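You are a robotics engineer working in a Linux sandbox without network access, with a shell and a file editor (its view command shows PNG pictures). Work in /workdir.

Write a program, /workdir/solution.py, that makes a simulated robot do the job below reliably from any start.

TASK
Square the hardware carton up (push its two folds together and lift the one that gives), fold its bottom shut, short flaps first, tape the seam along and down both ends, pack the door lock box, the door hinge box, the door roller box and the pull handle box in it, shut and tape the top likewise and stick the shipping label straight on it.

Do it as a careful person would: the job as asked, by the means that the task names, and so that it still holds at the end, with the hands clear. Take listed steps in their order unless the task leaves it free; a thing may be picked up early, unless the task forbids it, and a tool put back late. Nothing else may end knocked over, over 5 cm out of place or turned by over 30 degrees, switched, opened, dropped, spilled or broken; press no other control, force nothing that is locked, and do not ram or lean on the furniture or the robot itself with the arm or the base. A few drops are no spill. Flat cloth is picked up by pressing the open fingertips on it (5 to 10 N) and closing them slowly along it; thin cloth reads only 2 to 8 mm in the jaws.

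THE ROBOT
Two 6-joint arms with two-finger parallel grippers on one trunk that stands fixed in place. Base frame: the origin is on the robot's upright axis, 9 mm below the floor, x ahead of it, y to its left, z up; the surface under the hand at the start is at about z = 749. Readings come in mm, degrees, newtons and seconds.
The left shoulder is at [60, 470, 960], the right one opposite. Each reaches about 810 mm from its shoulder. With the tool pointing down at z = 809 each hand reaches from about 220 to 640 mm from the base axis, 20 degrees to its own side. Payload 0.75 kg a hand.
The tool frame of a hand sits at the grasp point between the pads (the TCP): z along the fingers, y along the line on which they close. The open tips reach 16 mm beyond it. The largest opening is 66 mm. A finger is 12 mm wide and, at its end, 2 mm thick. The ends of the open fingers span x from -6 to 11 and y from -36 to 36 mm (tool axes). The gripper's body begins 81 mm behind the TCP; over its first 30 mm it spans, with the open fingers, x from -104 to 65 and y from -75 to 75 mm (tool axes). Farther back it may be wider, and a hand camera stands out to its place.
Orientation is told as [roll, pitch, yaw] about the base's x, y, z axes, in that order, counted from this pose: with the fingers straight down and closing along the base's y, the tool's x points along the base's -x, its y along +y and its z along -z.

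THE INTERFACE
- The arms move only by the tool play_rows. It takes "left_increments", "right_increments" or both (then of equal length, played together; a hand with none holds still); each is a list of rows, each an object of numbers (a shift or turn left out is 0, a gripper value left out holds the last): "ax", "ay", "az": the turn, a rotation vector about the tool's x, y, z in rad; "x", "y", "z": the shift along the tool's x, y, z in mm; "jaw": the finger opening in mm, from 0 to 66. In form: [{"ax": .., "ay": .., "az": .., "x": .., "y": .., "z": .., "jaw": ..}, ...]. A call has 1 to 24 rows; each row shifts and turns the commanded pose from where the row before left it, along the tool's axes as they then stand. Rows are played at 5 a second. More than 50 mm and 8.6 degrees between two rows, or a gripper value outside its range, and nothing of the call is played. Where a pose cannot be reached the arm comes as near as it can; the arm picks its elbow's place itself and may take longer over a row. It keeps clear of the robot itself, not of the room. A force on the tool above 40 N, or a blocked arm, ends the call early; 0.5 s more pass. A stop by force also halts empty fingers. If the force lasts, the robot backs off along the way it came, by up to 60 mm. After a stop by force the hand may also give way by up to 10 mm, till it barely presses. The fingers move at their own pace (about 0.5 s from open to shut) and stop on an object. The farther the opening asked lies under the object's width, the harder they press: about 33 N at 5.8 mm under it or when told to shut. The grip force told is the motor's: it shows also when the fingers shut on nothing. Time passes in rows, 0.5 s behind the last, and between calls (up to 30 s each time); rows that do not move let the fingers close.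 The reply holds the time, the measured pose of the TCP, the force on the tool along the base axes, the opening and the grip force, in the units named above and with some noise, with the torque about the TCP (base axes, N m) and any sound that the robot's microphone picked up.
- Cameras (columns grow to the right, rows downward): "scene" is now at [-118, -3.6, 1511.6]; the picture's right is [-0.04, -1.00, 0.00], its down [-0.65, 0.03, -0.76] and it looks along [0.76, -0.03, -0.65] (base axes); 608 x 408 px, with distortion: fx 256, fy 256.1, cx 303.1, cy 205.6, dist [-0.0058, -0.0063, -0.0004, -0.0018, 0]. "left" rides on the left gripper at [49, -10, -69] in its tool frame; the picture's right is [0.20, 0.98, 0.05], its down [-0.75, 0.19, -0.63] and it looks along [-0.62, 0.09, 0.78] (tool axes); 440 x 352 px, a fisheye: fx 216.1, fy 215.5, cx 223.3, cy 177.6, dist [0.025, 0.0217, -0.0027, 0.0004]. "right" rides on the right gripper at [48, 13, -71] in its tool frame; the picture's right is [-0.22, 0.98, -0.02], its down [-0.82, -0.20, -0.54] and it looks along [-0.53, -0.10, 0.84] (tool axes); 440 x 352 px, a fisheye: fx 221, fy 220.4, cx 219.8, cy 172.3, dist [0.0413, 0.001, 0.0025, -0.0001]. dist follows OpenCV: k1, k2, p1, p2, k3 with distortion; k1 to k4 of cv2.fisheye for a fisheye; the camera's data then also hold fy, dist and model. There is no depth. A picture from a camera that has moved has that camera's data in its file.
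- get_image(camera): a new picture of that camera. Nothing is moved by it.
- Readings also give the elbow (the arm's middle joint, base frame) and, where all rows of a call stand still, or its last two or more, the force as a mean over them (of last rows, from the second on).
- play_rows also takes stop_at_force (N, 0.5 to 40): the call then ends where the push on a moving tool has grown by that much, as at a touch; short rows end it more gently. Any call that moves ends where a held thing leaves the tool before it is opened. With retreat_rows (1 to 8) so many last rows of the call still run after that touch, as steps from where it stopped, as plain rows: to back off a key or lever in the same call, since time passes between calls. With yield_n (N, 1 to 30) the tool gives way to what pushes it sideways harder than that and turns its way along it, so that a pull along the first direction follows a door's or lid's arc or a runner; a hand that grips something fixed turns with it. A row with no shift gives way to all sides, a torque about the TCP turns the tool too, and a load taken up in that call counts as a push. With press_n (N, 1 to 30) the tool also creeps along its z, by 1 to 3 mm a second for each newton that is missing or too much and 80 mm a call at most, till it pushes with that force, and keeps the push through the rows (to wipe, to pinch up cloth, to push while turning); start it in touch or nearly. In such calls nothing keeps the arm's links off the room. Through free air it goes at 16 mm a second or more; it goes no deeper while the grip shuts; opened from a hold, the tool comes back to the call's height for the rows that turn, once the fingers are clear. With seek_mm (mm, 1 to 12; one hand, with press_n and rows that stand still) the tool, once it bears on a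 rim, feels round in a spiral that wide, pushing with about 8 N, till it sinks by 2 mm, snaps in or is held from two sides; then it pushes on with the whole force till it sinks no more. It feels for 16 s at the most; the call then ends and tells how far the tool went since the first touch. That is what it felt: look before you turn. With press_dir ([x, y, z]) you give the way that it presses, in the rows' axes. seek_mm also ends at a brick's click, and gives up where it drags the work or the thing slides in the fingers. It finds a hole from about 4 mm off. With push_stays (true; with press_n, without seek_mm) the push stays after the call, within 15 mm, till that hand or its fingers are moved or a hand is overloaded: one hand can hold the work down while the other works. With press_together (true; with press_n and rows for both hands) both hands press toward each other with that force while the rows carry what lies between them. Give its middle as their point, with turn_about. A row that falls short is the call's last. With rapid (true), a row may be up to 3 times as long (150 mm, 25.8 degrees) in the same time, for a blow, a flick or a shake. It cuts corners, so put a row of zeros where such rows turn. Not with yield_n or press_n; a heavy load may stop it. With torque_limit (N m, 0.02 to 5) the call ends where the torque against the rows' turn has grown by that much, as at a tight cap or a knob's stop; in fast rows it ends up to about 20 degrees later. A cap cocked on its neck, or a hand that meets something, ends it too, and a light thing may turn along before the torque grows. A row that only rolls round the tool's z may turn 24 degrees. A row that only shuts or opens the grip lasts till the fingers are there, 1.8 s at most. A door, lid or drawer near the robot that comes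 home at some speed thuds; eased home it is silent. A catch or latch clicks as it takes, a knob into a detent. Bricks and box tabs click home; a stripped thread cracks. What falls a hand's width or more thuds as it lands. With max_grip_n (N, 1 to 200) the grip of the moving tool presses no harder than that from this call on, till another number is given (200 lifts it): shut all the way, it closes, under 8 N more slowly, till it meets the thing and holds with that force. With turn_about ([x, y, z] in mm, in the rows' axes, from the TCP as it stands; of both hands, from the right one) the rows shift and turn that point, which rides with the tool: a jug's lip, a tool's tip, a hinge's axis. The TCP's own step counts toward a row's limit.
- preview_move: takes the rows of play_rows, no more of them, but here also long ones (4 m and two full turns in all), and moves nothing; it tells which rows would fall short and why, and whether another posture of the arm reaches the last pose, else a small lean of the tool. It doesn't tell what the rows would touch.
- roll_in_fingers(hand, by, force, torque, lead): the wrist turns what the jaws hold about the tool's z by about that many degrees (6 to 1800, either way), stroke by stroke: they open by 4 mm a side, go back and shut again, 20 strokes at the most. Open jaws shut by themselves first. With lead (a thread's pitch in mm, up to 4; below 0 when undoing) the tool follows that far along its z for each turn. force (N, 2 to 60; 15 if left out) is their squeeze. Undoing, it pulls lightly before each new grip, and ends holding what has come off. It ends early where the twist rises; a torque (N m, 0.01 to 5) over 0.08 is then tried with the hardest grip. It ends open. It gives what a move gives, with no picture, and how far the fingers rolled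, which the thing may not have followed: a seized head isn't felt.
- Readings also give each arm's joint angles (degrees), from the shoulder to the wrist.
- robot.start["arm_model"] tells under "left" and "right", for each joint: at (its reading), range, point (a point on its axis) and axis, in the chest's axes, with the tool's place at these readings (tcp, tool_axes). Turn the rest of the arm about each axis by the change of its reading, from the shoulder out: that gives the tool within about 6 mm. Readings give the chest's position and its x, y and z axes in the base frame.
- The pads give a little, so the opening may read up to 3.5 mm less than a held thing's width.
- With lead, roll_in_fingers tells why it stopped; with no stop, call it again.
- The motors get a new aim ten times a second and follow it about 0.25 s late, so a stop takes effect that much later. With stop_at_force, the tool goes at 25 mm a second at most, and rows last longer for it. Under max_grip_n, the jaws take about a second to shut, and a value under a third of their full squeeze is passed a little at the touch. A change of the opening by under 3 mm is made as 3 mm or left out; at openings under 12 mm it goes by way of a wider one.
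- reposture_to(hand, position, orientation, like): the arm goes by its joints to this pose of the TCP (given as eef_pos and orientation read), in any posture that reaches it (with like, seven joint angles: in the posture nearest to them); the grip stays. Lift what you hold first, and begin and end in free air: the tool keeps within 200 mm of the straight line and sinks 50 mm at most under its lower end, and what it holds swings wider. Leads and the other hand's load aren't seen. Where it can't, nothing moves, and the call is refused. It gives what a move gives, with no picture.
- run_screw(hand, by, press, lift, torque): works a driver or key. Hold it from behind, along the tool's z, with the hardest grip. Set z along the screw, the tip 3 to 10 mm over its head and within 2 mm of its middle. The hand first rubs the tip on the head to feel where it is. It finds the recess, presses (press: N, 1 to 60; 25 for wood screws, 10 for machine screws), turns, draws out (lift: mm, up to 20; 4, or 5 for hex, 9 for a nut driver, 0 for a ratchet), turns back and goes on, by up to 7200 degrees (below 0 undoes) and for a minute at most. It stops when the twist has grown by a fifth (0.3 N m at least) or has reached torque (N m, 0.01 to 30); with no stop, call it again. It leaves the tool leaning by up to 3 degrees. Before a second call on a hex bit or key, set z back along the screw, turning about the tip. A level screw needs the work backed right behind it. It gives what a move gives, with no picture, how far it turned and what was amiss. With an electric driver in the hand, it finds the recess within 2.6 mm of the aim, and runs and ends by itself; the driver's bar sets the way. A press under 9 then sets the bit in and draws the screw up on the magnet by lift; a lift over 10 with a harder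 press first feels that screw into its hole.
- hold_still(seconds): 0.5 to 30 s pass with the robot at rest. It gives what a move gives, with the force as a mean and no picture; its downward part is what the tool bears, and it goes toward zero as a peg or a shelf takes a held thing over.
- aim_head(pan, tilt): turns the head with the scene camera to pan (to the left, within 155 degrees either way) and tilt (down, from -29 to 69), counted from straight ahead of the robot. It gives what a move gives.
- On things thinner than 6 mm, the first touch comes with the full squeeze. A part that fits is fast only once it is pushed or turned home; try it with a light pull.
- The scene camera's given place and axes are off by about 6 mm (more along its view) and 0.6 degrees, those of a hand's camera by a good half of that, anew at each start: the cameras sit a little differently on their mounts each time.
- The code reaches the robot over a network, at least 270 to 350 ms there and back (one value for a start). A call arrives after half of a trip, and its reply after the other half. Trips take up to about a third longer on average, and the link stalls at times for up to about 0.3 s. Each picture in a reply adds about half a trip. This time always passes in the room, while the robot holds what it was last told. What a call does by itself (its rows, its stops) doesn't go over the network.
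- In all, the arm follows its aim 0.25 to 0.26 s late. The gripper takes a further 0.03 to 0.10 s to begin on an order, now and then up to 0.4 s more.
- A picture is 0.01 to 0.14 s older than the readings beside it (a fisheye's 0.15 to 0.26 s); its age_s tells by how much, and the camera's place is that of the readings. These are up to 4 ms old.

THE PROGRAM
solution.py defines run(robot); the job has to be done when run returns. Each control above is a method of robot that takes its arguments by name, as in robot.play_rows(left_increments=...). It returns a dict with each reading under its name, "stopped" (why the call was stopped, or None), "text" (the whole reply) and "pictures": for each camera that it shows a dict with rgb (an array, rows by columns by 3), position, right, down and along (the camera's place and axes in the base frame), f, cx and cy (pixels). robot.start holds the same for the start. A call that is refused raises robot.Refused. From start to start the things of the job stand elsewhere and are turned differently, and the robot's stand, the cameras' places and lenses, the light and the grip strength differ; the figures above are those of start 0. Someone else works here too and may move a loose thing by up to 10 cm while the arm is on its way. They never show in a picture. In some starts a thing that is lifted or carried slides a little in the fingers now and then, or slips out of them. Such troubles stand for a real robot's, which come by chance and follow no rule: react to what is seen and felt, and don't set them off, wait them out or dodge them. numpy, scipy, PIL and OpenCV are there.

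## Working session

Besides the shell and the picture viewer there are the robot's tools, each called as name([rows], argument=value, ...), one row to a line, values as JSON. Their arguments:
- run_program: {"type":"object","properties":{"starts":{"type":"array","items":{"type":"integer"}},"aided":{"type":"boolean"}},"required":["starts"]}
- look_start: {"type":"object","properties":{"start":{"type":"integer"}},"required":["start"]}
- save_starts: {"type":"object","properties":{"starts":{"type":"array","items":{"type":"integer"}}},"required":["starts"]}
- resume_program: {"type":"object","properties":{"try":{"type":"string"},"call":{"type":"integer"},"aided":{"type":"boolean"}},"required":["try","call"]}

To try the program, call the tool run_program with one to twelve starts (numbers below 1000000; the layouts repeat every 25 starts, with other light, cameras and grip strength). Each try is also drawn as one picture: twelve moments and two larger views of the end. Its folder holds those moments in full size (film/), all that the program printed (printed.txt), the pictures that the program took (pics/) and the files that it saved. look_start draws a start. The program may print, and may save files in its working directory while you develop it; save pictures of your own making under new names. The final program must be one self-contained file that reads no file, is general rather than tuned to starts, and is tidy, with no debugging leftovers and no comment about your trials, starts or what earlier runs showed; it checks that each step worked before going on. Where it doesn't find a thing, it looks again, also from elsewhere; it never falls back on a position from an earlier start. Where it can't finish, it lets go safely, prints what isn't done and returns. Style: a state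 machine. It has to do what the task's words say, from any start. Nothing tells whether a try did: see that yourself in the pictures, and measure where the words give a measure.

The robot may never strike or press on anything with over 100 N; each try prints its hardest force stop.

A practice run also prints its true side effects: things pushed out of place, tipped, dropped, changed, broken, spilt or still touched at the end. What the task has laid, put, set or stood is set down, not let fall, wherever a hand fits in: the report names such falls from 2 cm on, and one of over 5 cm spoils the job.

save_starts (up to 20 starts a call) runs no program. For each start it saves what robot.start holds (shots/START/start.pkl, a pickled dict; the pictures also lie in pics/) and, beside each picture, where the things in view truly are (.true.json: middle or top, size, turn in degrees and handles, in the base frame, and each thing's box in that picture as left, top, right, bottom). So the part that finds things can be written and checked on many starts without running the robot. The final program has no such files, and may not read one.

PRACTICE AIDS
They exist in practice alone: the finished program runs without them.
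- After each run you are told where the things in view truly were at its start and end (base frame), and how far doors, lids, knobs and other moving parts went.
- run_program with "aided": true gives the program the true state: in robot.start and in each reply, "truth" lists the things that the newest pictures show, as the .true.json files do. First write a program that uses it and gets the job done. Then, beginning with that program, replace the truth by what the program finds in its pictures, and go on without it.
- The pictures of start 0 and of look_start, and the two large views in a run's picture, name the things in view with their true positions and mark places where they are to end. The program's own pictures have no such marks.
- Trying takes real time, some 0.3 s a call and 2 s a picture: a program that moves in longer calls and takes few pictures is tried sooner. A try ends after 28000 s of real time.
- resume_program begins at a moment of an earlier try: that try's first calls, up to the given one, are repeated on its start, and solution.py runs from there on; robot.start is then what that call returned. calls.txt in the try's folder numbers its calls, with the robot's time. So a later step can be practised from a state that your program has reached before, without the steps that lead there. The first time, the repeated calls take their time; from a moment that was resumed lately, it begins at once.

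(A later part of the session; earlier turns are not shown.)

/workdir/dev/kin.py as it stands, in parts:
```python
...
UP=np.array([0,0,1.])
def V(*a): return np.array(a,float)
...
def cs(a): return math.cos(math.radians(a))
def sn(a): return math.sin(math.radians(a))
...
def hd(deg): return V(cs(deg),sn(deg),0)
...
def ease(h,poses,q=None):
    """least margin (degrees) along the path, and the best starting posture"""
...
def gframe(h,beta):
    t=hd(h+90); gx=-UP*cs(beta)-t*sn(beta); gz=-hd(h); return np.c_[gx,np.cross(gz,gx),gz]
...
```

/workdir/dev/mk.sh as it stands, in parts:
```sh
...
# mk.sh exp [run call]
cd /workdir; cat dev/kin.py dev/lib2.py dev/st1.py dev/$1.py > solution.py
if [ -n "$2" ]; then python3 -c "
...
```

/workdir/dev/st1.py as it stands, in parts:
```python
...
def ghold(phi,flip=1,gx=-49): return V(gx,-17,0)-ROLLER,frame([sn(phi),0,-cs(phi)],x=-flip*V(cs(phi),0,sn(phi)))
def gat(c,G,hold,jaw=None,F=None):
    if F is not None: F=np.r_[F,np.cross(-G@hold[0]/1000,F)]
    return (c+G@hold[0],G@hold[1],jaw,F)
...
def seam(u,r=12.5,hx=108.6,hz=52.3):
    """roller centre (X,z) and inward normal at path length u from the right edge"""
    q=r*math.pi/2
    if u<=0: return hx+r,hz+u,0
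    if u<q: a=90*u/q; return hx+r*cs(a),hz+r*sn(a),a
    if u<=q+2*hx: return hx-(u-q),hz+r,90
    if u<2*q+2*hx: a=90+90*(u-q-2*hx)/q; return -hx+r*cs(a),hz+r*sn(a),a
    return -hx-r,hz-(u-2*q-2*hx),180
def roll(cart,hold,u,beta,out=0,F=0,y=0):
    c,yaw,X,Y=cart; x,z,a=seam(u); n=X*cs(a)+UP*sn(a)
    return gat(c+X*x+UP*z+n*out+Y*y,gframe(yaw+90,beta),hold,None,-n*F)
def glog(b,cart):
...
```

View /workdir/v/a.png

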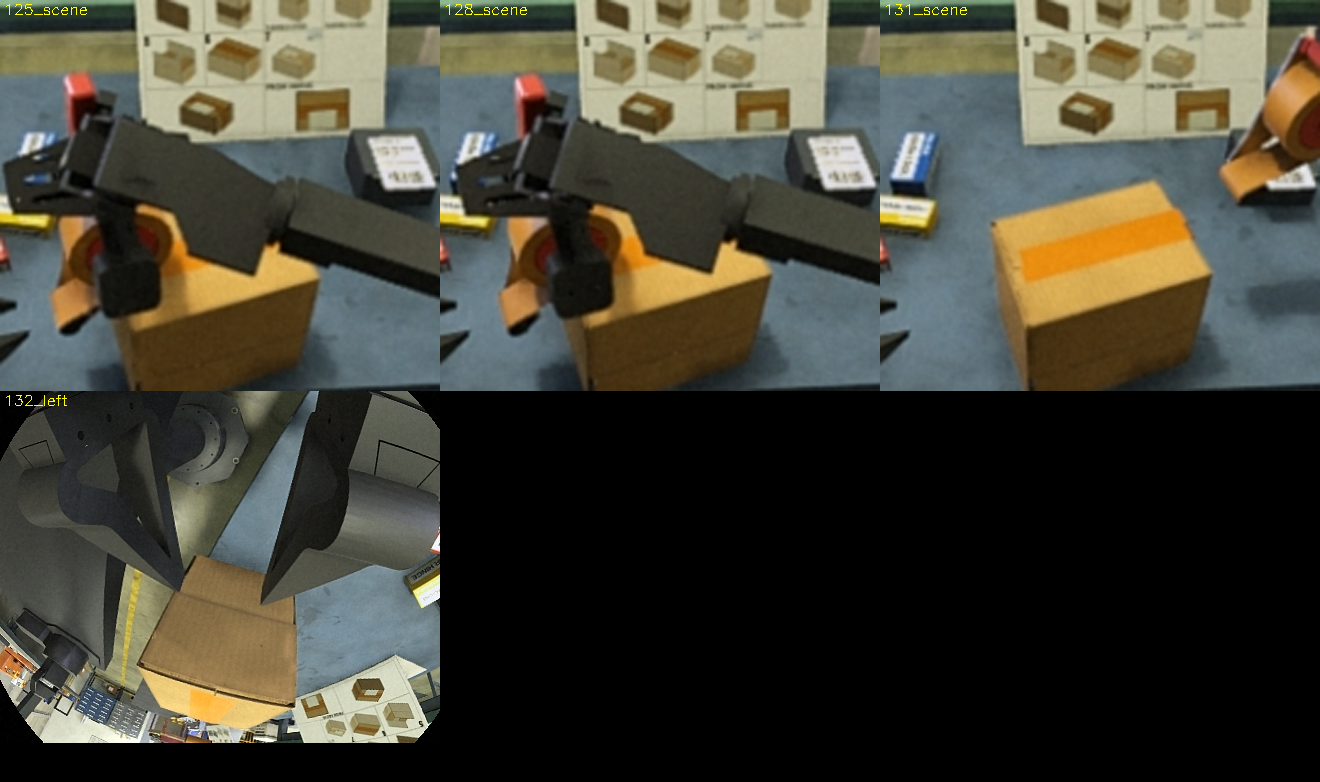

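```bash
cd /workdir && python3 - <<'E'
s=open('dev/st1.py').read()
s=s.replace("""c,yaw,X,Y=cart; x,z,a=seam(u); n=X*cs(a)+UP*sn(a)
    return gat(c+X*x+UP*z+n*out+Y*y,gframe(yaw+90,beta),hold,None,-n*F)""","""c,yaw,X,Y=cart; x,z,a=seam(u); n=-X*cs(a)+UP*sn(a)
    return gat(c-X*x+UP*z+n*out+Y*y,gframe(yaw-90,beta),hold,None,-n*F)""")
open('dev/st1.py','w').write(s)
E
cat > /tmp/t.py <<'E'
exec(open('/workdir/dev/kin.py').read()); exec(open('/workdir/dev/st1.py').read())
for cc,yaw in (((370,-25),-71),((390,0),-90),((430,40),-90),((400,0),-105)):
 for z in (876.5,802):
  cart=(V(*cc,z),yaw,hd(yaw),hd(yaw+90))
  print(cc,yaw,z,*[f'phi{phi},{flip}:'+str([round(ease('right',[roll(cart,ghold(phi,flip,-90),u,be) for u in (-45,0,20,237,257,300)])[0]) for be in (25,40,55)]) for phi in (75,90) for flip in (1,-1)])
E
python3 /tmp/t.py
```

```text
(370, -25) -71 876.5 phi75,1:[-999, -99, 7] phi75,-1:[-999, -99, -14] phi90,1:[-999, 13, 24] phi90,-1:[-999, 2, 3]
(370, -25) -71 802 phi75,1:[-999, 12, 16] phi75,-1:[-999, -5, -4] phi90,1:[-5, 27, 32] phi90,-1:[-5, 14, 11]
(390, 0) -90 876.5 phi75,1:[-999, -3, 30] phi75,-1:[-999, -3, 9] phi90,1:[-999, 15, 40] phi90,-1:[-999, 15, 24]
(390, 0) -90 802 phi75,1:[-999, 17, 38] phi75,-1:[-999, 16, 17] phi90,1:[-99, 28, 38] phi90,-1:[-99, 26, 32]
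(430, 40) -90 876.5 phi75,1:[-999, -999, 15] phi75,-1:[-999, -999, 11] phi90,1:[-999, -99, 28] phi90,-1:[-999, -99, 28]
(430, 40) -90 802 phi75,1:[-999, -99, 25] phi75,-1:[-999, -99, 18] phi90,1:[-999, 10, 36] phi90,-1:[-999, 10, 35]
(400, 0) -105 876.5 phi75,1:[-999, 11, 40] phi75,-1:[-999, 11, 23] phi90,1:[-999, 19, 27] phi90,-1:[-999, 19, 27]
(400, 0) -105 802 phi75,1:[-999, 24, 42] phi75,-1:[-999, 24, 31] phi90,1:[-999, 31, 21] phi90,-1:[-999, 16, 21]
```

```bash
cd /workdir && ls && ls dev runs | head -100 && cat dev/kin.py
```

```text
__pycache__
dev
pics
runs
shots
solution.py
start0
v
dev:
an1.py
camlib.py
dry.py
e1.py
e2.py
e3.py
e4.py
e5.py
e6.py
fitk.py
fitk2.py
fitk3.py
fitk4.py
kin.py
last.sh
lay.py
lib0.py
lib1.py
lib2.py
mk.sh
mont.py
orth.py
st1.py
t1.py
truepose.py

runs:
002_start2
003_start0
004_start0
005_start7
006_start7
007_start7
008_start5
008_start7
009_start7
010_start7
011_start7
012_start7
013_start7
014_start7
015_start7
016_start5
017_start5
018_start5
019_start5
020_start5
021_start7
022_start7
023_start7
024_start7
025_start7
026_start7
027_start7
028_start7
029_start7
030_start7
031_start7
032_start7
033_start7
034_start7
035_start7
036_start7
037_start7
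038_start7
039_start7
040_start7
041_start7
import math, time, pickle, json
import numpy as np, cv2
from scipy.spatial.transform import Rotation as Rot
np.set_printoptions(precision=1,suppress=True,linewidth=200)
R0=np.diag([-1.,1.,-1.])
UP=np.array([0,0,1.])
def V(*a): return np.array(a,float)
def unit(v): v=np.asarray(v,float); return v/np.linalg.norm(v)
def cs(a): return math.cos(math.radians(a))
def sn(a): return math.sin(math.radians(a))
def expm(v): return cv2.Rodrigues(np.asarray(v,float))[0]
def logm(R): return Rot.from_matrix(R).as_rotvec()
def rot(axis,deg): return expm(unit(axis)*math.radians(deg))
def Rz(a): c,s=cs(a),sn(a); return np.array([[c,-s,0],[s,c,0],[0,0,1]])
def Ry(a): c,s=cs(a),sn(a); return np.array([[c,0,s],[0,1,0],[-s,0,c]])
def hd(deg): return V(cs(deg),sn(deg),0)
def heading(v): return math.degrees(math.atan2(v[1],v[0]))
def wrap(a): return (a+180)%360-180
def rpy(r,p,y): return Rot.from_euler('xyz',[r,p,y],degrees=True).as_matrix()@R0
def frame(z,x=None,y=None):
    z=unit(z)
    if x is not None:
        x=np.asarray(x,float); x=unit(x-z*(x@z)); return np.c_[x,np.cross(z,x),z]
    y=np.asarray(y,float); y=unit(y-z*(y@z)); return np.c_[np.cross(y,z),y,z]
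def aim(heading,down,roll=0): return Rz(heading)@Ry(down-90)@R0@Rz(roll)
SH={'left':V(60,470,960),'right':V(60,-470,960)}
SG={'left':V(-1,1,1,-1,1,-1),'right':np.ones(6)}
QLO=V(-175,-104,2,-175,-105,-175); QHI=V(175,70,178,175,126,175)
L1=math.hypot(59.55,300); A1=math.degrees(math.atan2(59.55,300)); L2=300.; L3=199.75
def fk(h,q):
    q=q*SG[h]
    Ru=Rz(q[0])@Ry(q[1]); Rf=Ru@Ry(q[2]); R=Rf@Rz(q[3])@Ry(q[4])@Rz(q[5])
    return SH[h]+Ru@V(59.55,0,300)+Rf[:,2]*L2+R[:,2]*L3,R
def iks(h,p,R):
    w=p-R[:,2]*L3-SH[h]; r=math.hypot(w[0],w[1]); d=math.hypot(r,w[2])
    if d>L1+L2-0.5 or d<60: return []
    q0=heading(w); b=math.degrees(math.acos((d*d-L1*L1-L2*L2)/(2*L1*L2)))
    a=math.degrees(math.atan2(r,w[2])-math.atan2(L2*sn(b),L1+L2*cs(b)))
    q1=a-A1;q2=b+A1
    M=(Rz(q0)@Ry(q1+q2)).T@R
    q4=math.degrees(math.acos(max(-1,min(1,M[2,2])))); q3=heading(M[:,2]); q5=math.degrees(math.atan2(M[2,1],-M[2,0]))
    return [wrap(q)*SG[h] for q in (V(q0,q1,q2,q3,q4,q5),V(q0,q1,q2,q3+180,-q4,q5+180))]
def ikn(h,p,R,near):
    s=[near+wrap(q-near) for q in iks(h,p,R)]
    return min(s,key=lambda q:abs(q-near).sum()) if s else None
KP=np.radians(V(43,265,227,78,37,10.4))   # Nm per degree
SAG=V(0,.1,.11,.45,.22,0); FRIC=V(.27,.64,.55,.2,.17,.36)
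def chain(h,q):
    q=q*SG[h]
    Rw=Rz(q[0]); Ru=Rw@Ry(q[1]); e=SH[h]+Ru@V(59.55,0,300)
    Rf=Ru@Ry(q[2]); w=e+Rf[:,2]*L2; Rr=Rf@Rz(q[3]); Rp=Rr@Ry(q[4]); R=Rp@Rz(q[5])
    ax=np.array([UP,Rw[:,1],Rw[:,1],Rf[:,2],Rr[:,1],R[:,2]])*SG[h][:,None]; pt=np.array([SH[h],SH[h],e,w,w,w])
    ms=[(1,.7986,SH[h]+Ru@V(20.7,0,226.5)),(2,.7926,e+Rf@V(0,0,105.7)),(3,.3222,e+Rr@V(0,6.8,251.3)),(4,.4148,w+Rp@V(-10.6,0,46.7)),(5,.846,w+R@V(-18.2,0,110))]
    tau=np.zeros(6)
    for k,m,c in ms: d=(c-pt[:k+1])/1000; tau[:k+1]+=9.81*m*(ax[:k+1,1]*d[:,0]-ax[:k+1,0]*d[:,1])
    return np.r_[np.cross(ax,(w+R[:,2]*L3-pt)/1000).T,ax.T],tau
def margin(q): return min((q-QLO).min(),(QHI-q).min(),(q[2]-28)*.7,abs(q[4])-6)
def between(a,b,t): return a[0]+(b[0]-a[0])*t,a[1]@expm(logm(a[1].T@b[1])*t)
def ease(h,poses,q=None):
    """least margin (degrees) along the path, and the best starting posture"""
    dense=[poses[0][:2]]
    for a,b in zip(poses,poses[1:]):
        n=1+int(max(np.linalg.norm(a[0]-b[0])/40,np.linalg.norm(logm(a[1].T@b[1]))/.2))
        dense+=[between(a,b,(i+1)/n) for i in range(n)]
    best=(-999,None)
    for q0 in ([q] if q is not None else iks(h,*dense[0])):
        m=99; qq=q0
        for p,R in dense:
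            qq=ikn(h,p,R,qq)
            if qq is None: m=-99; break
            m=min(m,margin(qq))
        if m>best[0]: best=(m,q0)
    return best
def tip(p,R,jaw=None,F=None): return (p-16*R[:,2],R,jaw,F)
def pad(p,R,F=None): return tip(p+np.sign(R[2,1])*33*R[:,1],R,66,F)
def squeeze(c,X,d,out=0,F=0,tau=38):
    return {h:tip(c-s*X*(108.5+4+out),frame(s*X*cs(tau)-d*sn(tau),x=-d),66,s*X*F) for h,s in (('left',1),('right',-1))}
ROLLER=V(141,-50,0)
def gframe(h,beta):
    t=hd(h+90); gx=-UP*cs(beta)-t*sn(beta); gz=-hd(h); return np.c_[gx,np.cross(gz,gx),gz]
def okq(q,m=0): return bool(np.all(q>=QLO+m) and np.all(q<=QHI-m))
```

```bash
cd /workdir && cat dev/lib2.py && cat dev/st1.py && cat dev/e6.py && cat dev/mk.sh dev/dry.py dev/last.sh
```

```text
LOG=open('log.txt','w')
def log(*a): print('\n',*a,file=LOG,flush=True,end='')
class Bot:
    def __init__(s,robot):
        s.r=robot; s.truth={}; s.n=0; s.take(robot.start); s.cmd={h:s.pose(h) for h in SH}; s.raw=dict(s.cmd); s.qd={h:s.q(h) for h in SH}; s.fs={h:np.zeros(6) for h in SH}; s.F={h:np.zeros(6) for h in SH}; s.load={h:None for h in SH}; s.shots=[]; s.hist=[]; s.states={}
    def take(s,rep):
        if 'time_s' in rep: s.rep=rep
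        for t in rep.get('truth',[]): s.truth[t['name'].replace('hardware carton ','')]=t
        s.seen=[t['name'].replace('hardware carton ','') for t in rep.get('truth',[])]
        return rep
    def pose(s,h): return np.array(s.rep[h+'_eef_pos'],float), rpy(*s.rep[h+'_orientation'])
    def q(s,h): return np.delete(np.array(s.rep[h+'_joint angles']),2)
    def f(s,h): return np.array(s.rep.get(h+'_mean force',s.rep[h+'_ft_force']))
    def call(s,name,**kw):
        s.n+=1
        return s.take(getattr(s.r,name)(**kw))
    def pic(s,*cams):
        for c in cams:
            d=s.call('get_image',camera=c)['pictures'][c]
            s.shots.append(dict(n=s.n,cam=c,pic=d,rep={k:v for k,v in s.rep.items() if k not in('pictures','text','truth')},truth=dict(s.truth)))
            print(f' [pic{s.n}{c[0]}]',file=LOG,end='')
        return d
    def save(s): pickle.dump(s.shots,open('shots.pkl','wb')); pickle.dump(s.hist,open('hist.pkl','wb')); pickle.dump(s.states,open('states.pkl','wb'))
    def status(s,hands,tag=''):
        I=lambda v:','.join(str(int(round(x))) for x in v)
        o=f"#{s.n} {tag}"
        for h in hands:
            p,R=s.pose(h); pc,Rc=s.cmd[h]
            o+=f" |{h[0]} {I(p)} e{I(p-pc)} P{I(s.push(h))} g{s.rep[h+'_finger_gap']:.1f}"
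            s.hist.append(dict(h=h,cmd=s.cmd[h],pose=(p,R),q=s.q(h),f=s.f(h),tq=s.rep[h+'_ft_torque'],stop=s.rep['stopped'],n=s.n))
        if s.rep['stopped']: o+=' STOP '+s.rep['stopped'][11:130]
        std=('eef_pos','orientation','ft_','mean force','finger_gap','grip_force','joint angles','elbow','joints allow','chest ','head pan','time_s','stops so far','stopped in')
        for l in s.rep['text'].split('\n'):
            if not any(k in l[:25] for k in std): o+=' <<'+l[:200]+'>>'
        log(o)
    def carton(s):
        T=s.truth; o='   C '
        if 'hardware carton' in T: t=T['hardware carton']; o+=f"{'' if 'hardware carton' in s.seen else '?'}{','.join(str(int(v)) for v in t['centre'])} y{t['yaw']:.0f} t{t['tilt']:.0f}"
        for k,t in sorted(T.items(),key=lambda kv:kv[0].split()[::-1]):
            if 'now' in t and k in s.seen: o+=f" {''.join(w[0] for w in k.split()[:2])}={t['now']+0.01:.0f}" if abs(t['now'])>1 else ''
        print(o,file=LOG,end='',flush=True)
    def push(s,h,off=16):
        """force that the fingertips exert"""
        q=ikn(h,*s.pose(h),s.q(h)); qc=ikn(h,*s.raw[h],s.q(h))
        if q is None or qc is None: return np.zeros(3)
        J,g=chain(h,q); Jt=J[:3]+np.cross(J[3:].T,s.pose(h)[1][:,2]*off/1000).T
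        t=KP*(qc+SAG*g-q-FRIC*s.fs[h]*.8); w=1/(KP*(FRIC*.7+.15))
        return np.linalg.lstsq(np.r_[Jt.T*w[:,None],np.eye(3)/50],np.r_[t*w,0,0,0],rcond=None)[0]
    def play(s,steps,speed=150,ang=36,tag='',quiet=False,**kw):
        """steps: list of dicts hand->(p,R[,jaw[,force]]); optional 'n' rows"""
        hands=[h for h in SH if any(h in st for st in steps)]
        rows={h:[] for h in hands}; states={h:[] for h in hands}; cur=dict(s.cmd); raw=dict(s.raw); qd=dict(s.qd); fs=dict(s.fs); F=dict(s.F); warn=set()
        for st in steps:
            n=st.get('n',1); seg={}
            for h in hands:
                p,R=cur[h]; t=tuple(st.get(h,(p,R,None,F[h])))+(None,None); p1=p if t[0] is None else np.asarray(t[0],float); R1=R if t[1] is None else t[1]
                F1=np.zeros(6) if t[3] is None else np.r_[t[3],0,0,0][:6]
                rv=Rot.from_matrix(R.T@R1).as_rotvec(); seg[h]=(p,R,p1,rv,t[2],F[h],F1); cur[h]=(p1,R1); F[h]=F1
                n=max(n,math.ceil(np.linalg.norm(p1-p)/(st.get('speed',speed)/5)-1e-6),math.ceil(np.degrees(np.linalg.norm(rv))/(ang/5)-1e-6))
            for h in hands:
                p,R,p1,rv,jaw,F0,F1=seg[h]
                for i in range(n):
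                    t=(i+1)/n; pi=p+(p1-p)*t; Ri=R@Rot.from_rotvec(rv*t).as_matrix(); Fi=F0+(F1-F0)*t
                    q=ikn(h,pi,Ri,qd[h])
                    if q is None: pc,Rc=pi,Ri; warn.add(h+' far')
                    else:
                        if not okq(q): warn.add(h+' lim'+str(np.where((q<QLO)|(q>QHI))[0]))
                        fs[h]=np.clip(fs[h]+(q-qd[h])/.25,-1,1); qd[h]=q; J,g=chain(h,q)
                        pc,Rc=fk(h,q-SAG*g+.9*FRIC*fs[h]+J.T@(Fi+s.weight(h,Ri))/KP)
                    d=raw[h][1].T@(pc-raw[h][0]); a=Rot.from_matrix(raw[h][1].T@Rc).as_rotvec()
                    d*=min(1,49.5/(np.linalg.norm(d)+1e-9)); a*=min(1,.149/(np.linalg.norm(a)+1e-9))
                    raw[h]=(raw[h][0]+raw[h][1]@d,raw[h][1]@Rot.from_rotvec(a).as_matrix())
                    r=dict(zip(('x','y','z','ax','ay','az'),map(float,np.r_[d,a])))
                    if jaw is not None: r['jaw']=float(jaw)
                    rows[h].append(r); states[h].append(((pi,Ri),raw[h],qd[h],fs[h],Fi))
        N=len(rows[hands[0]]); tag+=' '.join(warn)
        for k in range(0,N,24):
            s.call('play_rows',**{h+'_increments':rows[h][k:k+24] for h in hands},**kw)
            for h in hands: s.cmd[h],s.raw[h],s.qd[h],s.fs[h],s.F[h]=states[h][min(N,k+24)-1]
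            if s.rep['stopped']:
                s.status(hands,tag)
                for h in hands: s.cmd[h]=s.raw[h]=s.pose(h); s.qd[h]=s.q(h); s.F[h]=np.zeros(6); s.fs[h]=np.zeros(6)
                s.keep(); return False
            s.keep()
            if 'out of reach' in s.rep['text']: s.status(hands,tag); raise RuntimeError('reach')
        if warn or not quiet: s.status(hands,tag)
        return True
    def weight(s,h,R):
        if s.load[h] is None: return np.zeros(6)
        w,c=s.load[h]; return np.r_[UP*w,np.cross(R@c/1000,UP*w)]
    def start(s,steps,**kw):
        """goes by the joints to the first pose of each hand, in the posture that suits the path"""
        for h in SH:
            P=[st[h] for st in steps if h in st and st[h][0] is not None]
            if not P: continue
            m,q=ease(h,P); log('  ease',h,round(m),q)
            if m<-3: raise RuntimeError('path')
            s.repost(h,P[0][0],P[0][1],q)
    def keep(s): s.states[s.n]=(dict(s.cmd),dict(s.raw),dict(s.qd),dict(s.fs),dict(s.F),dict(s.truth))
    def go(s,h,p=None,R=None,jaw=None,**kw): return s.play([{h:(p,R,jaw)}],**kw)
    def wait(s,t): s.call('hold_still',seconds=t)
    def repost(s,h,p,R,like=None):
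        kw={} if like is None else dict(like=[float(v) for v in np.insert(like,2,0)])
        s.call('reposture_to',hand=h,position=[float(v) for v in p],orientation=[float(v) for v in Rot.from_matrix(R@R0.T).as_euler('xyz',degrees=True)],**kw)
        s.cmd[h]=s.raw[h]=(np.asarray(p,float),R); s.qd[h]=s.q(h); s.fs[h]=np.zeros(6); s.F[h]=np.zeros(6); s.keep()
def cfr(b):
    t=b.truth['hardware carton']; c=V(*t['centre']); c[2]=750; yaw=t['yaw']; return c,yaw,hd(yaw),hd(yaw+90)



def run(robot):
    b=Bot(robot)
    if 'RESUME' in globals():
        b.n,(b.cmd,b.raw,b.qd,b.fs,b.F,tr)=pickle.loads(RESUME); b.truth={**tr,**b.truth}
    try: main(b)
    finally: b.save()
def gun(b):
    t=b.truth.get('red tape gun')
    if t: print('   G','' if 'red tape gun' in b.seen else '?',t['centre'],t['handles'],t['yaw'],t['tilt'],t['foot_top_z'],file=LOG,end='',flush=True)
def news(b,known={"shipping label","label feeder","red tape gun","hardware carton"}):
    for k in b.seen:
        if k not in known and not any(w in k for w in('flap','wall','box','inside')): known.add(k); log('NEW',b.truth[k])

ROLLER=V(141,-50,0)
def gunpose(b,H='right'):
    t=b.truth['red tape gun']; c=V(*t['centre']); v=V(*t['handles'][0])-c; y=b.pose(H)[1][:,1]
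    R=Rot.align_vectors([v,y],[V(-93.3,-17.3,0),V(0,1,0)],weights=[np.inf,1])[0].as_matrix()
    return c+R@ROLLER,R
def gunhold(b,H='right'):
    c,G=gunpose(b); p,R=b.pose(H); return G.T@(p-c),G.T@R

def cpose(b):
    """centre of the tube and axes (X,Y,N) from the truth"""
    T={k:b.truth[k] for k in b.seen}; a=90
    for k in ('left wall','right wall'): a=T[k]['now'] if k in T else a
    if 'back wall' in T: a=180-T['back wall']['now']
    s=V(cs(a),0,sn(a))*76.8; o=V(0,0,-76.8); A=[];B=[]
    mid={'front':o,'back':o+2*s,'left':o+s+V(-106.8,0,0),'right':o+s+V(106.8,0,0)}
    for k,t in T.items():
        w=k.split()
        if k=='hardware carton': A+=[o]; B+=[t['centre']]
        elif k=='inside': A+=[V(0,-45,0)]; B+=[t['top']]
        elif w[-1]=='wall': A+=[mid[w[0]]]; B+=[t['centre']]
        elif w[-1]=='flap': A+=[mid[w[0]]+V(0,(1 if w[1]=='top' else -1)*(47 if w[0] in('left','right') else 50.5),0)]; B+=[t['pivot']]
    A=np.array(A);B=np.array(B,float); R=Rot.align_vectors(B-B.mean(0),A-A.mean(0))[0].as_matrix()
    return B.mean(0)-R@A.mean(0),R
def clog(b):
    c,R=cpose(b); o=f"   C {c.round()} y{math.degrees(math.atan2(R[1,0],R[0,0])):.0f}"+("" if abs(R[2]).max()>.9995 else f" up{R[2]*10}")
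    for k,t in sorted(b.truth.items(),key=lambda kv:kv[0].split()[::-1]):
        if 'now' in t and k in b.seen and k not in('back wall',): o+=f" {''.join(w[0] for w in k.split()[:2])}={t['now']+0.01:.0f}" if abs(t['now'])>1 else ''
    print(o,file=LOG,end='',flush=True)

def square(b):
    b.call('aim_head',pan=0,tilt=50)
    b.repost('left',V(330,300,950),aim(0,60,90)); b.repost('right',V(350,-200,950),aim(0,90))
    c,yaw,X,Y=cfr(b)
    R=rot([1,0,0],-2.5)@aim(yaw+90,80)
    b.play([{'right':tip(c+X*75+UP*40,R),'left':(None,None,0)},{'right':tip(c+X*75+UP*11,R,F=-UP*4),'speed':40},{'right':tip(V(505,-70,761),R,F=-UP*5),'speed':60}]); b.carton()
    c,yaw,X,Y=cfr(b)
    RR=aim(yaw+180,65,90); RL=aim(yaw+90,45,90)
    b.play([{'right':tip(V(500,-70,820),R)},{'right':pad(c+X*275+UP*50,RR)},{'left':tip(c+X*25-Y*145+UP*40,RL)}],quiet=True)
    b.play([{'left':tip(c+X*25-Y*145+UP*3,RL)},{'left':tip(c+X*25-Y*112+UP*3,RL)},{'left':tip(c+X*25-Y*112,RL,F=-UP*12),'n':4}],speed=40); b.carton()
    def arc(a,r=143,out=0): return {'right':pad(c+X*(105+r*cs(a)+out)+UP*(r*sn(a)),aim(yaw+180,65-max(0,a-90)*.4,90),-X*4*max(0,cs(a))*(out==0))}
    b.play([{'right':pad(c+X*275+UP*2,RR)},{'right':pad(c+X*252+UP*2,RR,-X*4),'speed':30}]+[arc(a) for a in (5,10,20,30,45,60,75,90,105,120,135)],speed=90); b.carton()
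    b.wait(8); b.play([arc(120,148),arc(105,155),arc(90,165),arc(75,200)]); clog(b)
    b.play([{'left':tip(c+X*25-Y*150+UP*30,RL)},{'left':tip(c-X*170-Y*150+UP*150,RL),'right':(V(420,-250,1000),None)}]); clog(b)
def quarter(b,c1,sg=-1):
    c,C=cpose(b); X=C[:,0]; Y=np.cross(UP,X); d=unit(UP+sg*Y); d1=rot(X,90*sg)@d
    s0=[squeeze(c+UP*80,X,d,50),squeeze(c,X,d,25),{**squeeze(c,X,d),'speed':40},{**squeeze(c,X,d,F=6),'n':3}]; st=[]
    for t in np.linspace(0,1,7):
        p=c+(c1-c)*t; p[2]=750+(c[2]-750)*cs(90*t)+(c1[2]-750)*sn(90*t)+15; st.append(squeeze(p,X,rot(X,sg*90*t)@d,F=6))
    b.start(s0+st); b.play(s0); clog(b); b.pic('scene')
    b.play(st); clog(b); b.pic('scene')
    b.play([squeeze(c1,X,d1,F=6)],speed=30); clog(b)
    b.play([{**squeeze(c1,X,d1),'n':3},{**squeeze(c1,X,d1,30),'speed':50},squeeze(c1+UP*80,X,d1,70)]); clog(b); b.pic('scene')
def standup(b,c1,yaw1):
    c,C=cpose(b); X,Y,N=C.T; yaw=heading(X); H='left'
    g=V(0,-105,77); Q=frame([1,1,0],x=[1,-1,0])
    def hold(c,C,out=0,jaw=None,Q=Q): return {H:(c+C@(g-Q[:,2]*out),C@Q,jaw)}
    best=None
    for Q in (Q,Q@Rz(180)):
        s0=[hold(c,C,70,40,Q),{**hold(c,C,0,40,Q),'speed':60},{**hold(c,C,0,0,Q),'n':4}]; st=[]
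        for t in np.linspace(0,1,8)[1:]:
            p=c+(c1-c)*t; p[2]=750+78.5*cs(90*t)+126.5*sn(90*t)+8; C1=Rz((yaw1-yaw)*t)@rot(X,-90*t)@C; st.append(hold(p,C1,Q=Q))
        m=ease(H,[s[H] for s in s0+st])[0]; log('ease',m)
        if best is None or m>best[0]: best=(m,s0,st,Q)
    m,s0,st,Q=best
    b.start(s0+st); b.play(s0); clog(b); b.pic('scene',H)
    b.play(st[:4]); clog(b); b.play(st[4:]); clog(b); b.pic('scene')
    b.play([hold(c1,C1,Q=Q)],speed=30); clog(b)
    b.play([{**hold(c1,C1,0,40,Q),'n':3},hold(c1+UP*30,C1,60,Q=Q)]); clog(b)
def wall(b):
    for k in ('left wall','right wall'):
        if k in b.seen: return b.truth[k]['now']
    return 180-b.truth['back wall']['now']
def standing(b):
    c,C=cpose(b); yaw=heading(C[:,0]); a=wall(b); return c+C[:,0]*76.8*cs(a)-C[:,2]*76.8*(1-sn(a)),yaw,hd(yaw),hd(yaw+90)
def finger(p,R,toward,jaw,F=None):
    """the pad that faces `toward` has its tip at p"""
    return tip(p+np.sign(R[:,1]@toward)*jaw/2*R[:,1],R,jaw,F)
def shorts(b,top=112):
    c,yaw,X,Y=standing(b)
    def at(a,r=58,out=0,up=0,f=1):
        o={}
        for h,s in (('left',1),('right',-1)):
            n=s*X*cs(a)-UP*sn(a); p=c-s*X*(107+out-r*sn(a))+UP*(47+r*cs(a)+up)-n*2
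            o[h]=finger(p,aim(yaw+90-90*s,np.interp(a,[30,90],[52,62]),90),s*X,np.interp(a,[30,80],[60,8]),n*2.5*f*min(1,a/15))
        return o
    s0=[at(0,out=40,up=30),at(0,out=18)]; st=[at(a) for a in (0,15,30,45,60,75,90,top)]
    b.start(s0+st); b.play(s0,quiet=True); b.play(st[:4],speed=50); clog(b); b.play(st[4:7],speed=50); clog(b); b.play(st[7:],speed=50); clog(b); b.pic('scene'); b.wait(4)
    b.play([at(90,f=0),at(80,up=30,f=0),at(60,up=70,out=20,f=0)],speed=80); clog(b); b.pic('scene')
def longs(b):
    c,yaw,X,Y=standing(b)
    def at(a,r=52,out=0,up=0,f=1):
        o={}
        for h,s in (('left',1),('right',-1)):
            n=-s*Y*cs(a)-UP*sn(a); p=c+s*Y*(77+out-r*sn(a))+UP*(50.5+r*cs(a)+up-(7 if s<0 else 0))-n*3
            o[h]=tip(p,aim(yaw+90-90*s-20,50,180),0,n*f*np.interp(a,[0,15,90],[0,5,9]))
        return o
    s0=[at(0,out=35,up=45),at(0,out=35)]; st=[at(a) for a in (0,15,30,45,60,75,90)]
    b.start(s0+st); b.play(s0[:1],quiet=True); b.play(s0[1:],quiet=True); b.play(st[:3],speed=50); clog(b); b.play(st[3:5],speed=50); clog(b); b.play(st[5:],speed=50); clog(b); b.pic('scene'); b.wait(8)
    b.play([at(60,f=0),at(40,f=0),at(40,up=50,f=0)],speed=80); clog(b); b.pic('scene')
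def holddown(b,x=-20):
    c,yaw,X,Y=standing(b); R=aim(yaw,50,180); p=c+X*x+UP*52
    b.play([{'right':(b.cmd['right'][0]+X*150,None)},{'left':tip(p+UP*70,R,66)},{'left':tip(p+UP*33,R,66)},{'left':tip(p+UP*15,R,50,-UP*10),'speed':30},{'left':tip(p,R,40,-UP*20),'speed':30}]); clog(b); b.pic('scene','left')
def ghold(phi,flip=1,gx=-49): return V(gx,-17,0)-ROLLER,frame([sn(phi),0,-cs(phi)],x=-flip*V(cs(phi),0,sn(phi)))
def gat(c,G,hold,jaw=None,F=None):
    if F is not None: F=np.r_[F,np.cross(-G@hold[0]/1000,F)]
    return (c+G@hold[0],G@hold[1],jaw,F)
def takegun(b,phi=36):
    H='right'; t=b.truth['red tape gun']; G=Rz(t['yaw']); c=V(*t['centre'])+G@ROLLER; hold=ghold(phi)
    s=[{H:gat(c+UP*120+G[:,0]*40,G,hold,60)},{H:gat(c+UP*60-G[:,0]*30,G,hold,60)},{H:gat(c-UP*2,G,hold,60),'speed':50},{H:gat(c-UP*2,G,hold,0),'n':5}]
    b.start(s); b.play(s[:1]); b.pic(H); b.play(s[1:]); gun(b)
    b.load[H]=(4.3,hold[1].T@(V(25,0,0)-ROLLER-hold[0]))
    b.play([{H:gat(c+UP*200,G,hold)}],speed=80); gun(b); p,R=gunhold(b); log('hold',p+ROLLER,R[:,2]*10)
def seam(u,r=12.5,hx=108.6,hz=52.3):
    """roller centre (X,z) and inward normal at path length u from the right edge"""
    q=r*math.pi/2
    if u<=0: return hx+r,hz+u,0
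    if u<q: a=90*u/q; return hx+r*cs(a),hz+r*sn(a),a
    if u<=q+2*hx: return hx-(u-q),hz+r,90
    if u<2*q+2*hx: a=90+90*(u-q-2*hx)/q; return -hx+r*cs(a),hz+r*sn(a),a
    return -hx-r,hz-(u-2*q-2*hx),180
def roll(cart,hold,u,beta,out=0,F=0,y=0):
    c,yaw,X,Y=cart; x,z,a=seam(u); n=-X*cs(a)+UP*sn(a)
    return gat(c-X*x+UP*z+n*out+Y*y,gframe(yaw-90,beta),hold,None,-n*F)
def glog(b,cart):
    c,yaw,X,Y=cart; r,G=gunpose(b); d=r-c
    print(f"  R{'' if 'red tape gun' in b.seen else '?'} {d@X:.0f},{d@Y:.0f},{d[2]:.0f} b{math.degrees(math.asin(G[:,0]@X)):.0f} side{math.degrees(math.asin(G[2,2])):.0f} steer{math.degrees(math.asin(G[:,2]@X)):.0f}",file=LOG,end=''); news(b)
def main(b):
    H='right'; cart=standing(b); news(b); c,yaw,X,Y=cart; hold=ghold(41.5,1,-52); hold[0][1]-=4; b.load[H]=(4.3,hold[1].T@(V(25,0,0)-ROLLER-hold[0]))
    def go(pts,be=0,**k):
        b.play([{H:gat(c+X*(x+4)+UP*z+Y*0,gframe(yaw+90,be),hold,None,X*fx+UP*fz)} for x,z,fx,fz in pts],speed=30,**k); glog(b,cart); clog(b)
    go([(-60,65,0,-7),(-100,65,0,-3)])
    go([(-125,66,0,0),(-158,50,0,0)],-3); b.pic('scene')
    go([(-160,8,0,0)]); b.pic('scene')
    for x in (-154,-148,-142,-136,-130):
        go([(x,6,0,0)])
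        if 'snap' in b.rep['text']: break
    b.pic('scene')
    b.play([{H:gat(c+X*x+UP*z,gframe(yaw+90,be),hold)} for x,z,be in ((-170,20,0),(-170,85,-10),(0,90,-8),(200,90,-8))],speed=80); glog(b,cart); clog(b)
    b.pic('scene','left')
#!/bin/bash
# mk.sh exp [run call]
cd /workdir; cat dev/kin.py dev/lib2.py dev/st1.py dev/$1.py > solution.py
if [ -n "$2" ]; then python3 -c "
import pickle,glob
S=pickle.load(open(glob.glob('runs/$2*/states.pkl')[0],'rb')); k=max(k for k in S if k<=$3)
print('RESUME='+repr(pickle.dumps(($3,S[k]))))" >> solution.py; fi
python3 -m py_compile solution.py
python3 dev/dry.py
"""kinematic dry run of solution.py with a frozen world"""
import sys,os,runpy,pickle,json,glob,traceback; sys.path.insert(0,'/workdir/dev')
from kin import *
st=int(os.environ.get('ST',7)); os.makedirs('/tmp/dry',exist_ok=True); os.chdir('/tmp/dry')
G=runpy.run_path('/workdir/solution.py')
class Fake:
    class Refused(Exception): pass
    def __init__(s):
        s.start=pickle.load(open(f'/workdir/shots/{st}/start.pkl','rb')); s.pics=s.start['pictures']
        s.truth=[t for f in glob.glob(f'/workdir/shots/{st}/pics/*.true.json') for t in json.load(open(f))['things']]
        if not any('gun' in t['name'] for t in s.truth): s.truth.append({'name':'red tape gun','centre':[560.,-450,779],'yaw':10.,'tilt':0,'foot_top_z':[750,808],'handles':[[471.,-483,779]]})
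        s.P={h:(np.array(s.start[h+'_eef_pos']),rpy(*s.start[h+'_orientation'])) for h in SH}; s.Q={h:np.delete(s.start[h+'_joint angles'],2) for h in SH}
        if 'RESUME' in G:
            n,x=pickle.loads(G['RESUME']); s.P=dict(x[1]); s.Q=dict(x[2]); s.truth=list({t['name']:t for t in s.truth if 'carton' not in t['name']}.values())+list(x[5].values())
        s.start=s.rep()
    def rep(s,**k):
        r=dict(s.start); r.update(truth=s.truth,text='',stopped=None)
        for h in SH: r[h+'_eef_pos']=list(s.P[h][0]); r[h+'_orientation']=list(Rot.from_matrix(s.P[h][1]@R0.T).as_euler('xyz',degrees=True)); r[h+'_joint angles']=list(np.insert(s.Q[h],2,0))
        return r
    aim_head=hold_still=rep
    def get_image(s,camera): return {'pictures':{camera:s.pics[camera]},'truth':s.truth}
    def reposture_to(s,hand,position,orientation,like=None):
        s.P[hand]=(np.array(position),rpy(*orientation)); q=ikn(hand,*s.P[hand],s.Q[hand] if like is None else np.delete(like,2)); assert q is not None,('repost',hand,position); s.Q[hand]=wrap(q); return s.rep()
    def play_rows(s,**k):
        for h in SH:
            for r in k.get(h+'_increments',[]):
                p,R=s.P[h]; s.P[h]=(p+R@[r.get(a,0) for a in 'xyz'],R@expm([r.get(a,0) for a in('ax','ay','az')])); q=ikn(h,*s.P[h],s.Q[h]); s.Q[h]=s.Q[h] if q is None else q
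        return s.rep()
try: G['run'](Fake())
except Exception: print(''.join(l for l in traceback.format_exc().splitlines(True) if '^^' not in l)[-700:])
for l in open('log.txt'):
    if any(k in l for k in(' far',' lim','ease')): print(l.rstrip()[:110])
#!/bin/bash
# last.sh [cols scale] : log and montage of the newest run
cd /workdir; d=$(ls -d runs/* | tail -1); echo $d $(date +%T); grep -v ease $d/log.txt | cut -c1-${W:-260}; grep -A20 Traceback $d/printed.txt | tail -5
CROP=${CROP:-150,80,460,310} dev/mont.py v/a.png ${1:-4} ${2:-1.2} $(ls $d/pics/*${CAM:-}.png | grep -v /000_ | tail -n +${SKIP:-2})
```

```bash
cd /workdir && cat dev/camlib.py dev/mont.py && ls runs/041_start7 runs/033_start7 && cat runs/033_start7/log.txt | cut -c1-220 && cat dev/lay.py | head -40
```

```text
import numpy as np, cv2, json, pickle
from scipy.spatial.transform import Rotation as Rot
class Cam:
    def __init__(s,d):
        s.p=np.array(d['position'],float)
        R=np.array([d['right'],d['down'],d['along']],float).T
        u,_,vt=np.linalg.svd(R); s.R=u@vt
        s.K=np.array([[d['f'],0,d['cx']],[0,d.get('fy',d['f']),d['cy']],[0,0,1.]])
        s.D=np.array(d['dist'],float); s.fish=d['model']=='fisheye'; s.rgb=d.get('rgb')
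    def proj(s,P):
        X=((np.asarray(P,float).reshape(-1,3)-s.p)@s.R)
        if s.fish:
            r=np.hypot(X[:,0],X[:,1])+1e-9; th=np.arctan2(r,X[:,2]); k=s.D
            td=th*(1+k[0]*th**2+k[1]*th**4+k[2]*th**6+k[3]*th**8)
            return np.c_[s.K[0,0]*td*X[:,0]/r+s.K[0,2],s.K[1,1]*td*X[:,1]/r+s.K[1,2]]
        return cv2.projectPoints(X[:,None],np.zeros(3),np.zeros(3),s.K,s.D)[0][:,0]
    def rays(s,uv):
        uv=np.asarray(uv,float).reshape(-1,1,2)
        n=(cv2.fisheye.undistortPoints(uv,s.K,s.D) if s.fish else cv2.undistortPoints(uv,s.K,s.D))[:,0]
        d=np.c_[n,np.ones(len(n))]@s.R.T
        return d/np.linalg.norm(d,axis=1)[:,None]
    def onz(s,uv,z):
        d=s.rays(uv); return s.p+d*((z-s.p[2])/d[:,2])[:,None]
def load(png):
    d=json.load(open(png[:-4]+'.json')); d['rgb']=cv2.imread(png)[:,:,::-1].copy(); return Cam(d)
def corners(t):
    R=Rot.from_euler('z',t['yaw'],degrees=True).as_matrix()
    return np.array([[a,b,c] for a in(-.5,.5) for b in(-.5,.5) for c in(-.5,.5)])*t['size']@R.T+t['centre']
#!/usr/bin/env python3
"""mont.py out cols scale files...  (hand pictures are turned upright); optional crop x0,y0,x1,y1 by env CROP; scene pictures are fitted to the width"""
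import sys,os,cv2,numpy as np
out,cols,sc=sys.argv[1],int(sys.argv[2]),float(sys.argv[3])
ims=[]
for f in sys.argv[4:]:
    im=cv2.imread(f); s=sc
    if f.endswith('_right.png') or f.endswith('_left.png'): im=im[::-1,::-1]
    elif os.environ.get('CROP'):
        x0,y0,x1,y1=map(int,os.environ['CROP'].split(',')); im=im[y0:y1,x0:x1]; s=sc*440/im.shape[1]
    if os.environ.get('GAM'): im=(255*(im/255.)**float(os.environ['GAM'])).astype(np.uint8)
    im=cv2.resize(np.ascontiguousarray(im),None,fx=s,fy=s,interpolation=cv2.INTER_CUBIC if s>1 else cv2.INTER_AREA)
    cv2.putText(im,os.path.basename(f)[:-4],(3,14),0,0.5,(0,255,255),1)
    ims.append(im)
H=max(i.shape[0] for i in ims);W=max(i.shape[1] for i in ims)
rows=(len(ims)+cols-1)//cols
M=np.zeros((rows*H,cols*W,3),np.uint8)
for k,i in enumerate(ims): M[k//cols*H:k//cols*H+i.shape[0],k%cols*W:k%cols*W+i.shape[1]]=i
cv2.imwrite(out,M)
runs/033_start7:
calls.txt
film
film.png
hist.pkl
log.txt
pics
printed.txt
shots.pkl
solution.py
states.pkl

runs/041_start7:
calls.txt
film
film.png
hist.pkl
log.txt
pics
printed.txt
shots.pkl
solution.py
states.pkl
 [pic57r] [pic58s]
import sys,glob,math; sys.path.insert(0,'dev')
from camlib import *
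ims=[]
for s in range(20):
    T={}
    for f in glob.glob(f'shots/{s}/pics/*.true.json'):
        for t in json.load(open(f))['things']: T[t['name']]=t
    z=[t['foot_top_z'][0] for k,t in T.items() if k.endswith(' box')][0]
    c=load(f'shots/{s}/pics/000_scene.png'); k=3.3
    YY,XX=np.meshgrid(np.arange(560,-680,-k),np.arange(880,140,-k))
    uv=c.proj(np.c_[XX.ravel(),YY.ravel(),np.full(XX.size,z+10)]).reshape(XX.shape+(2,)).astype(np.float32)
    im=cv2.remap(np.ascontiguousarray(c.rgb[:,:,::-1]),uv,None,cv2.INTER_LINEAR); im=(255*(im/255.)**.7).astype(np.uint8)
    px=lambda p:(int((560-p[1])/k),int((880-p[0])/k))
    if 'label feeder' not in T and 'shipping label' in T:
        t=T['shipping label']; a=math.radians(t['yaw']+90); T['label feeder']=dict(centre=np.array(t['centre'])+[26*math.cos(a),26*math.sin(a),0],size=[120,118,75],yaw=t['yaw'])
    for n,t in T.items():
        if n.endswith(' box') or n=='label feeder': cv2.polylines(im,[np.array([px(p) for p in corners(t)[[0,2,6,4]]])],True,(255,255,255),1)
    for x in range(200,900,100):
        for y in range(-600,600,100): cv2.circle(im,px((x,y)),2 if (y==0 or x==500) else 1,(0,255,255),-1)
    cv2.putText(im,str(s),(3,14),0,.5,(0,255,255),1); ims.append(im)
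cv2.imwrite('v/b.png',np.vstack([np.hstack(ims[i:i+4]) for i in range(0,20,4)]))
```

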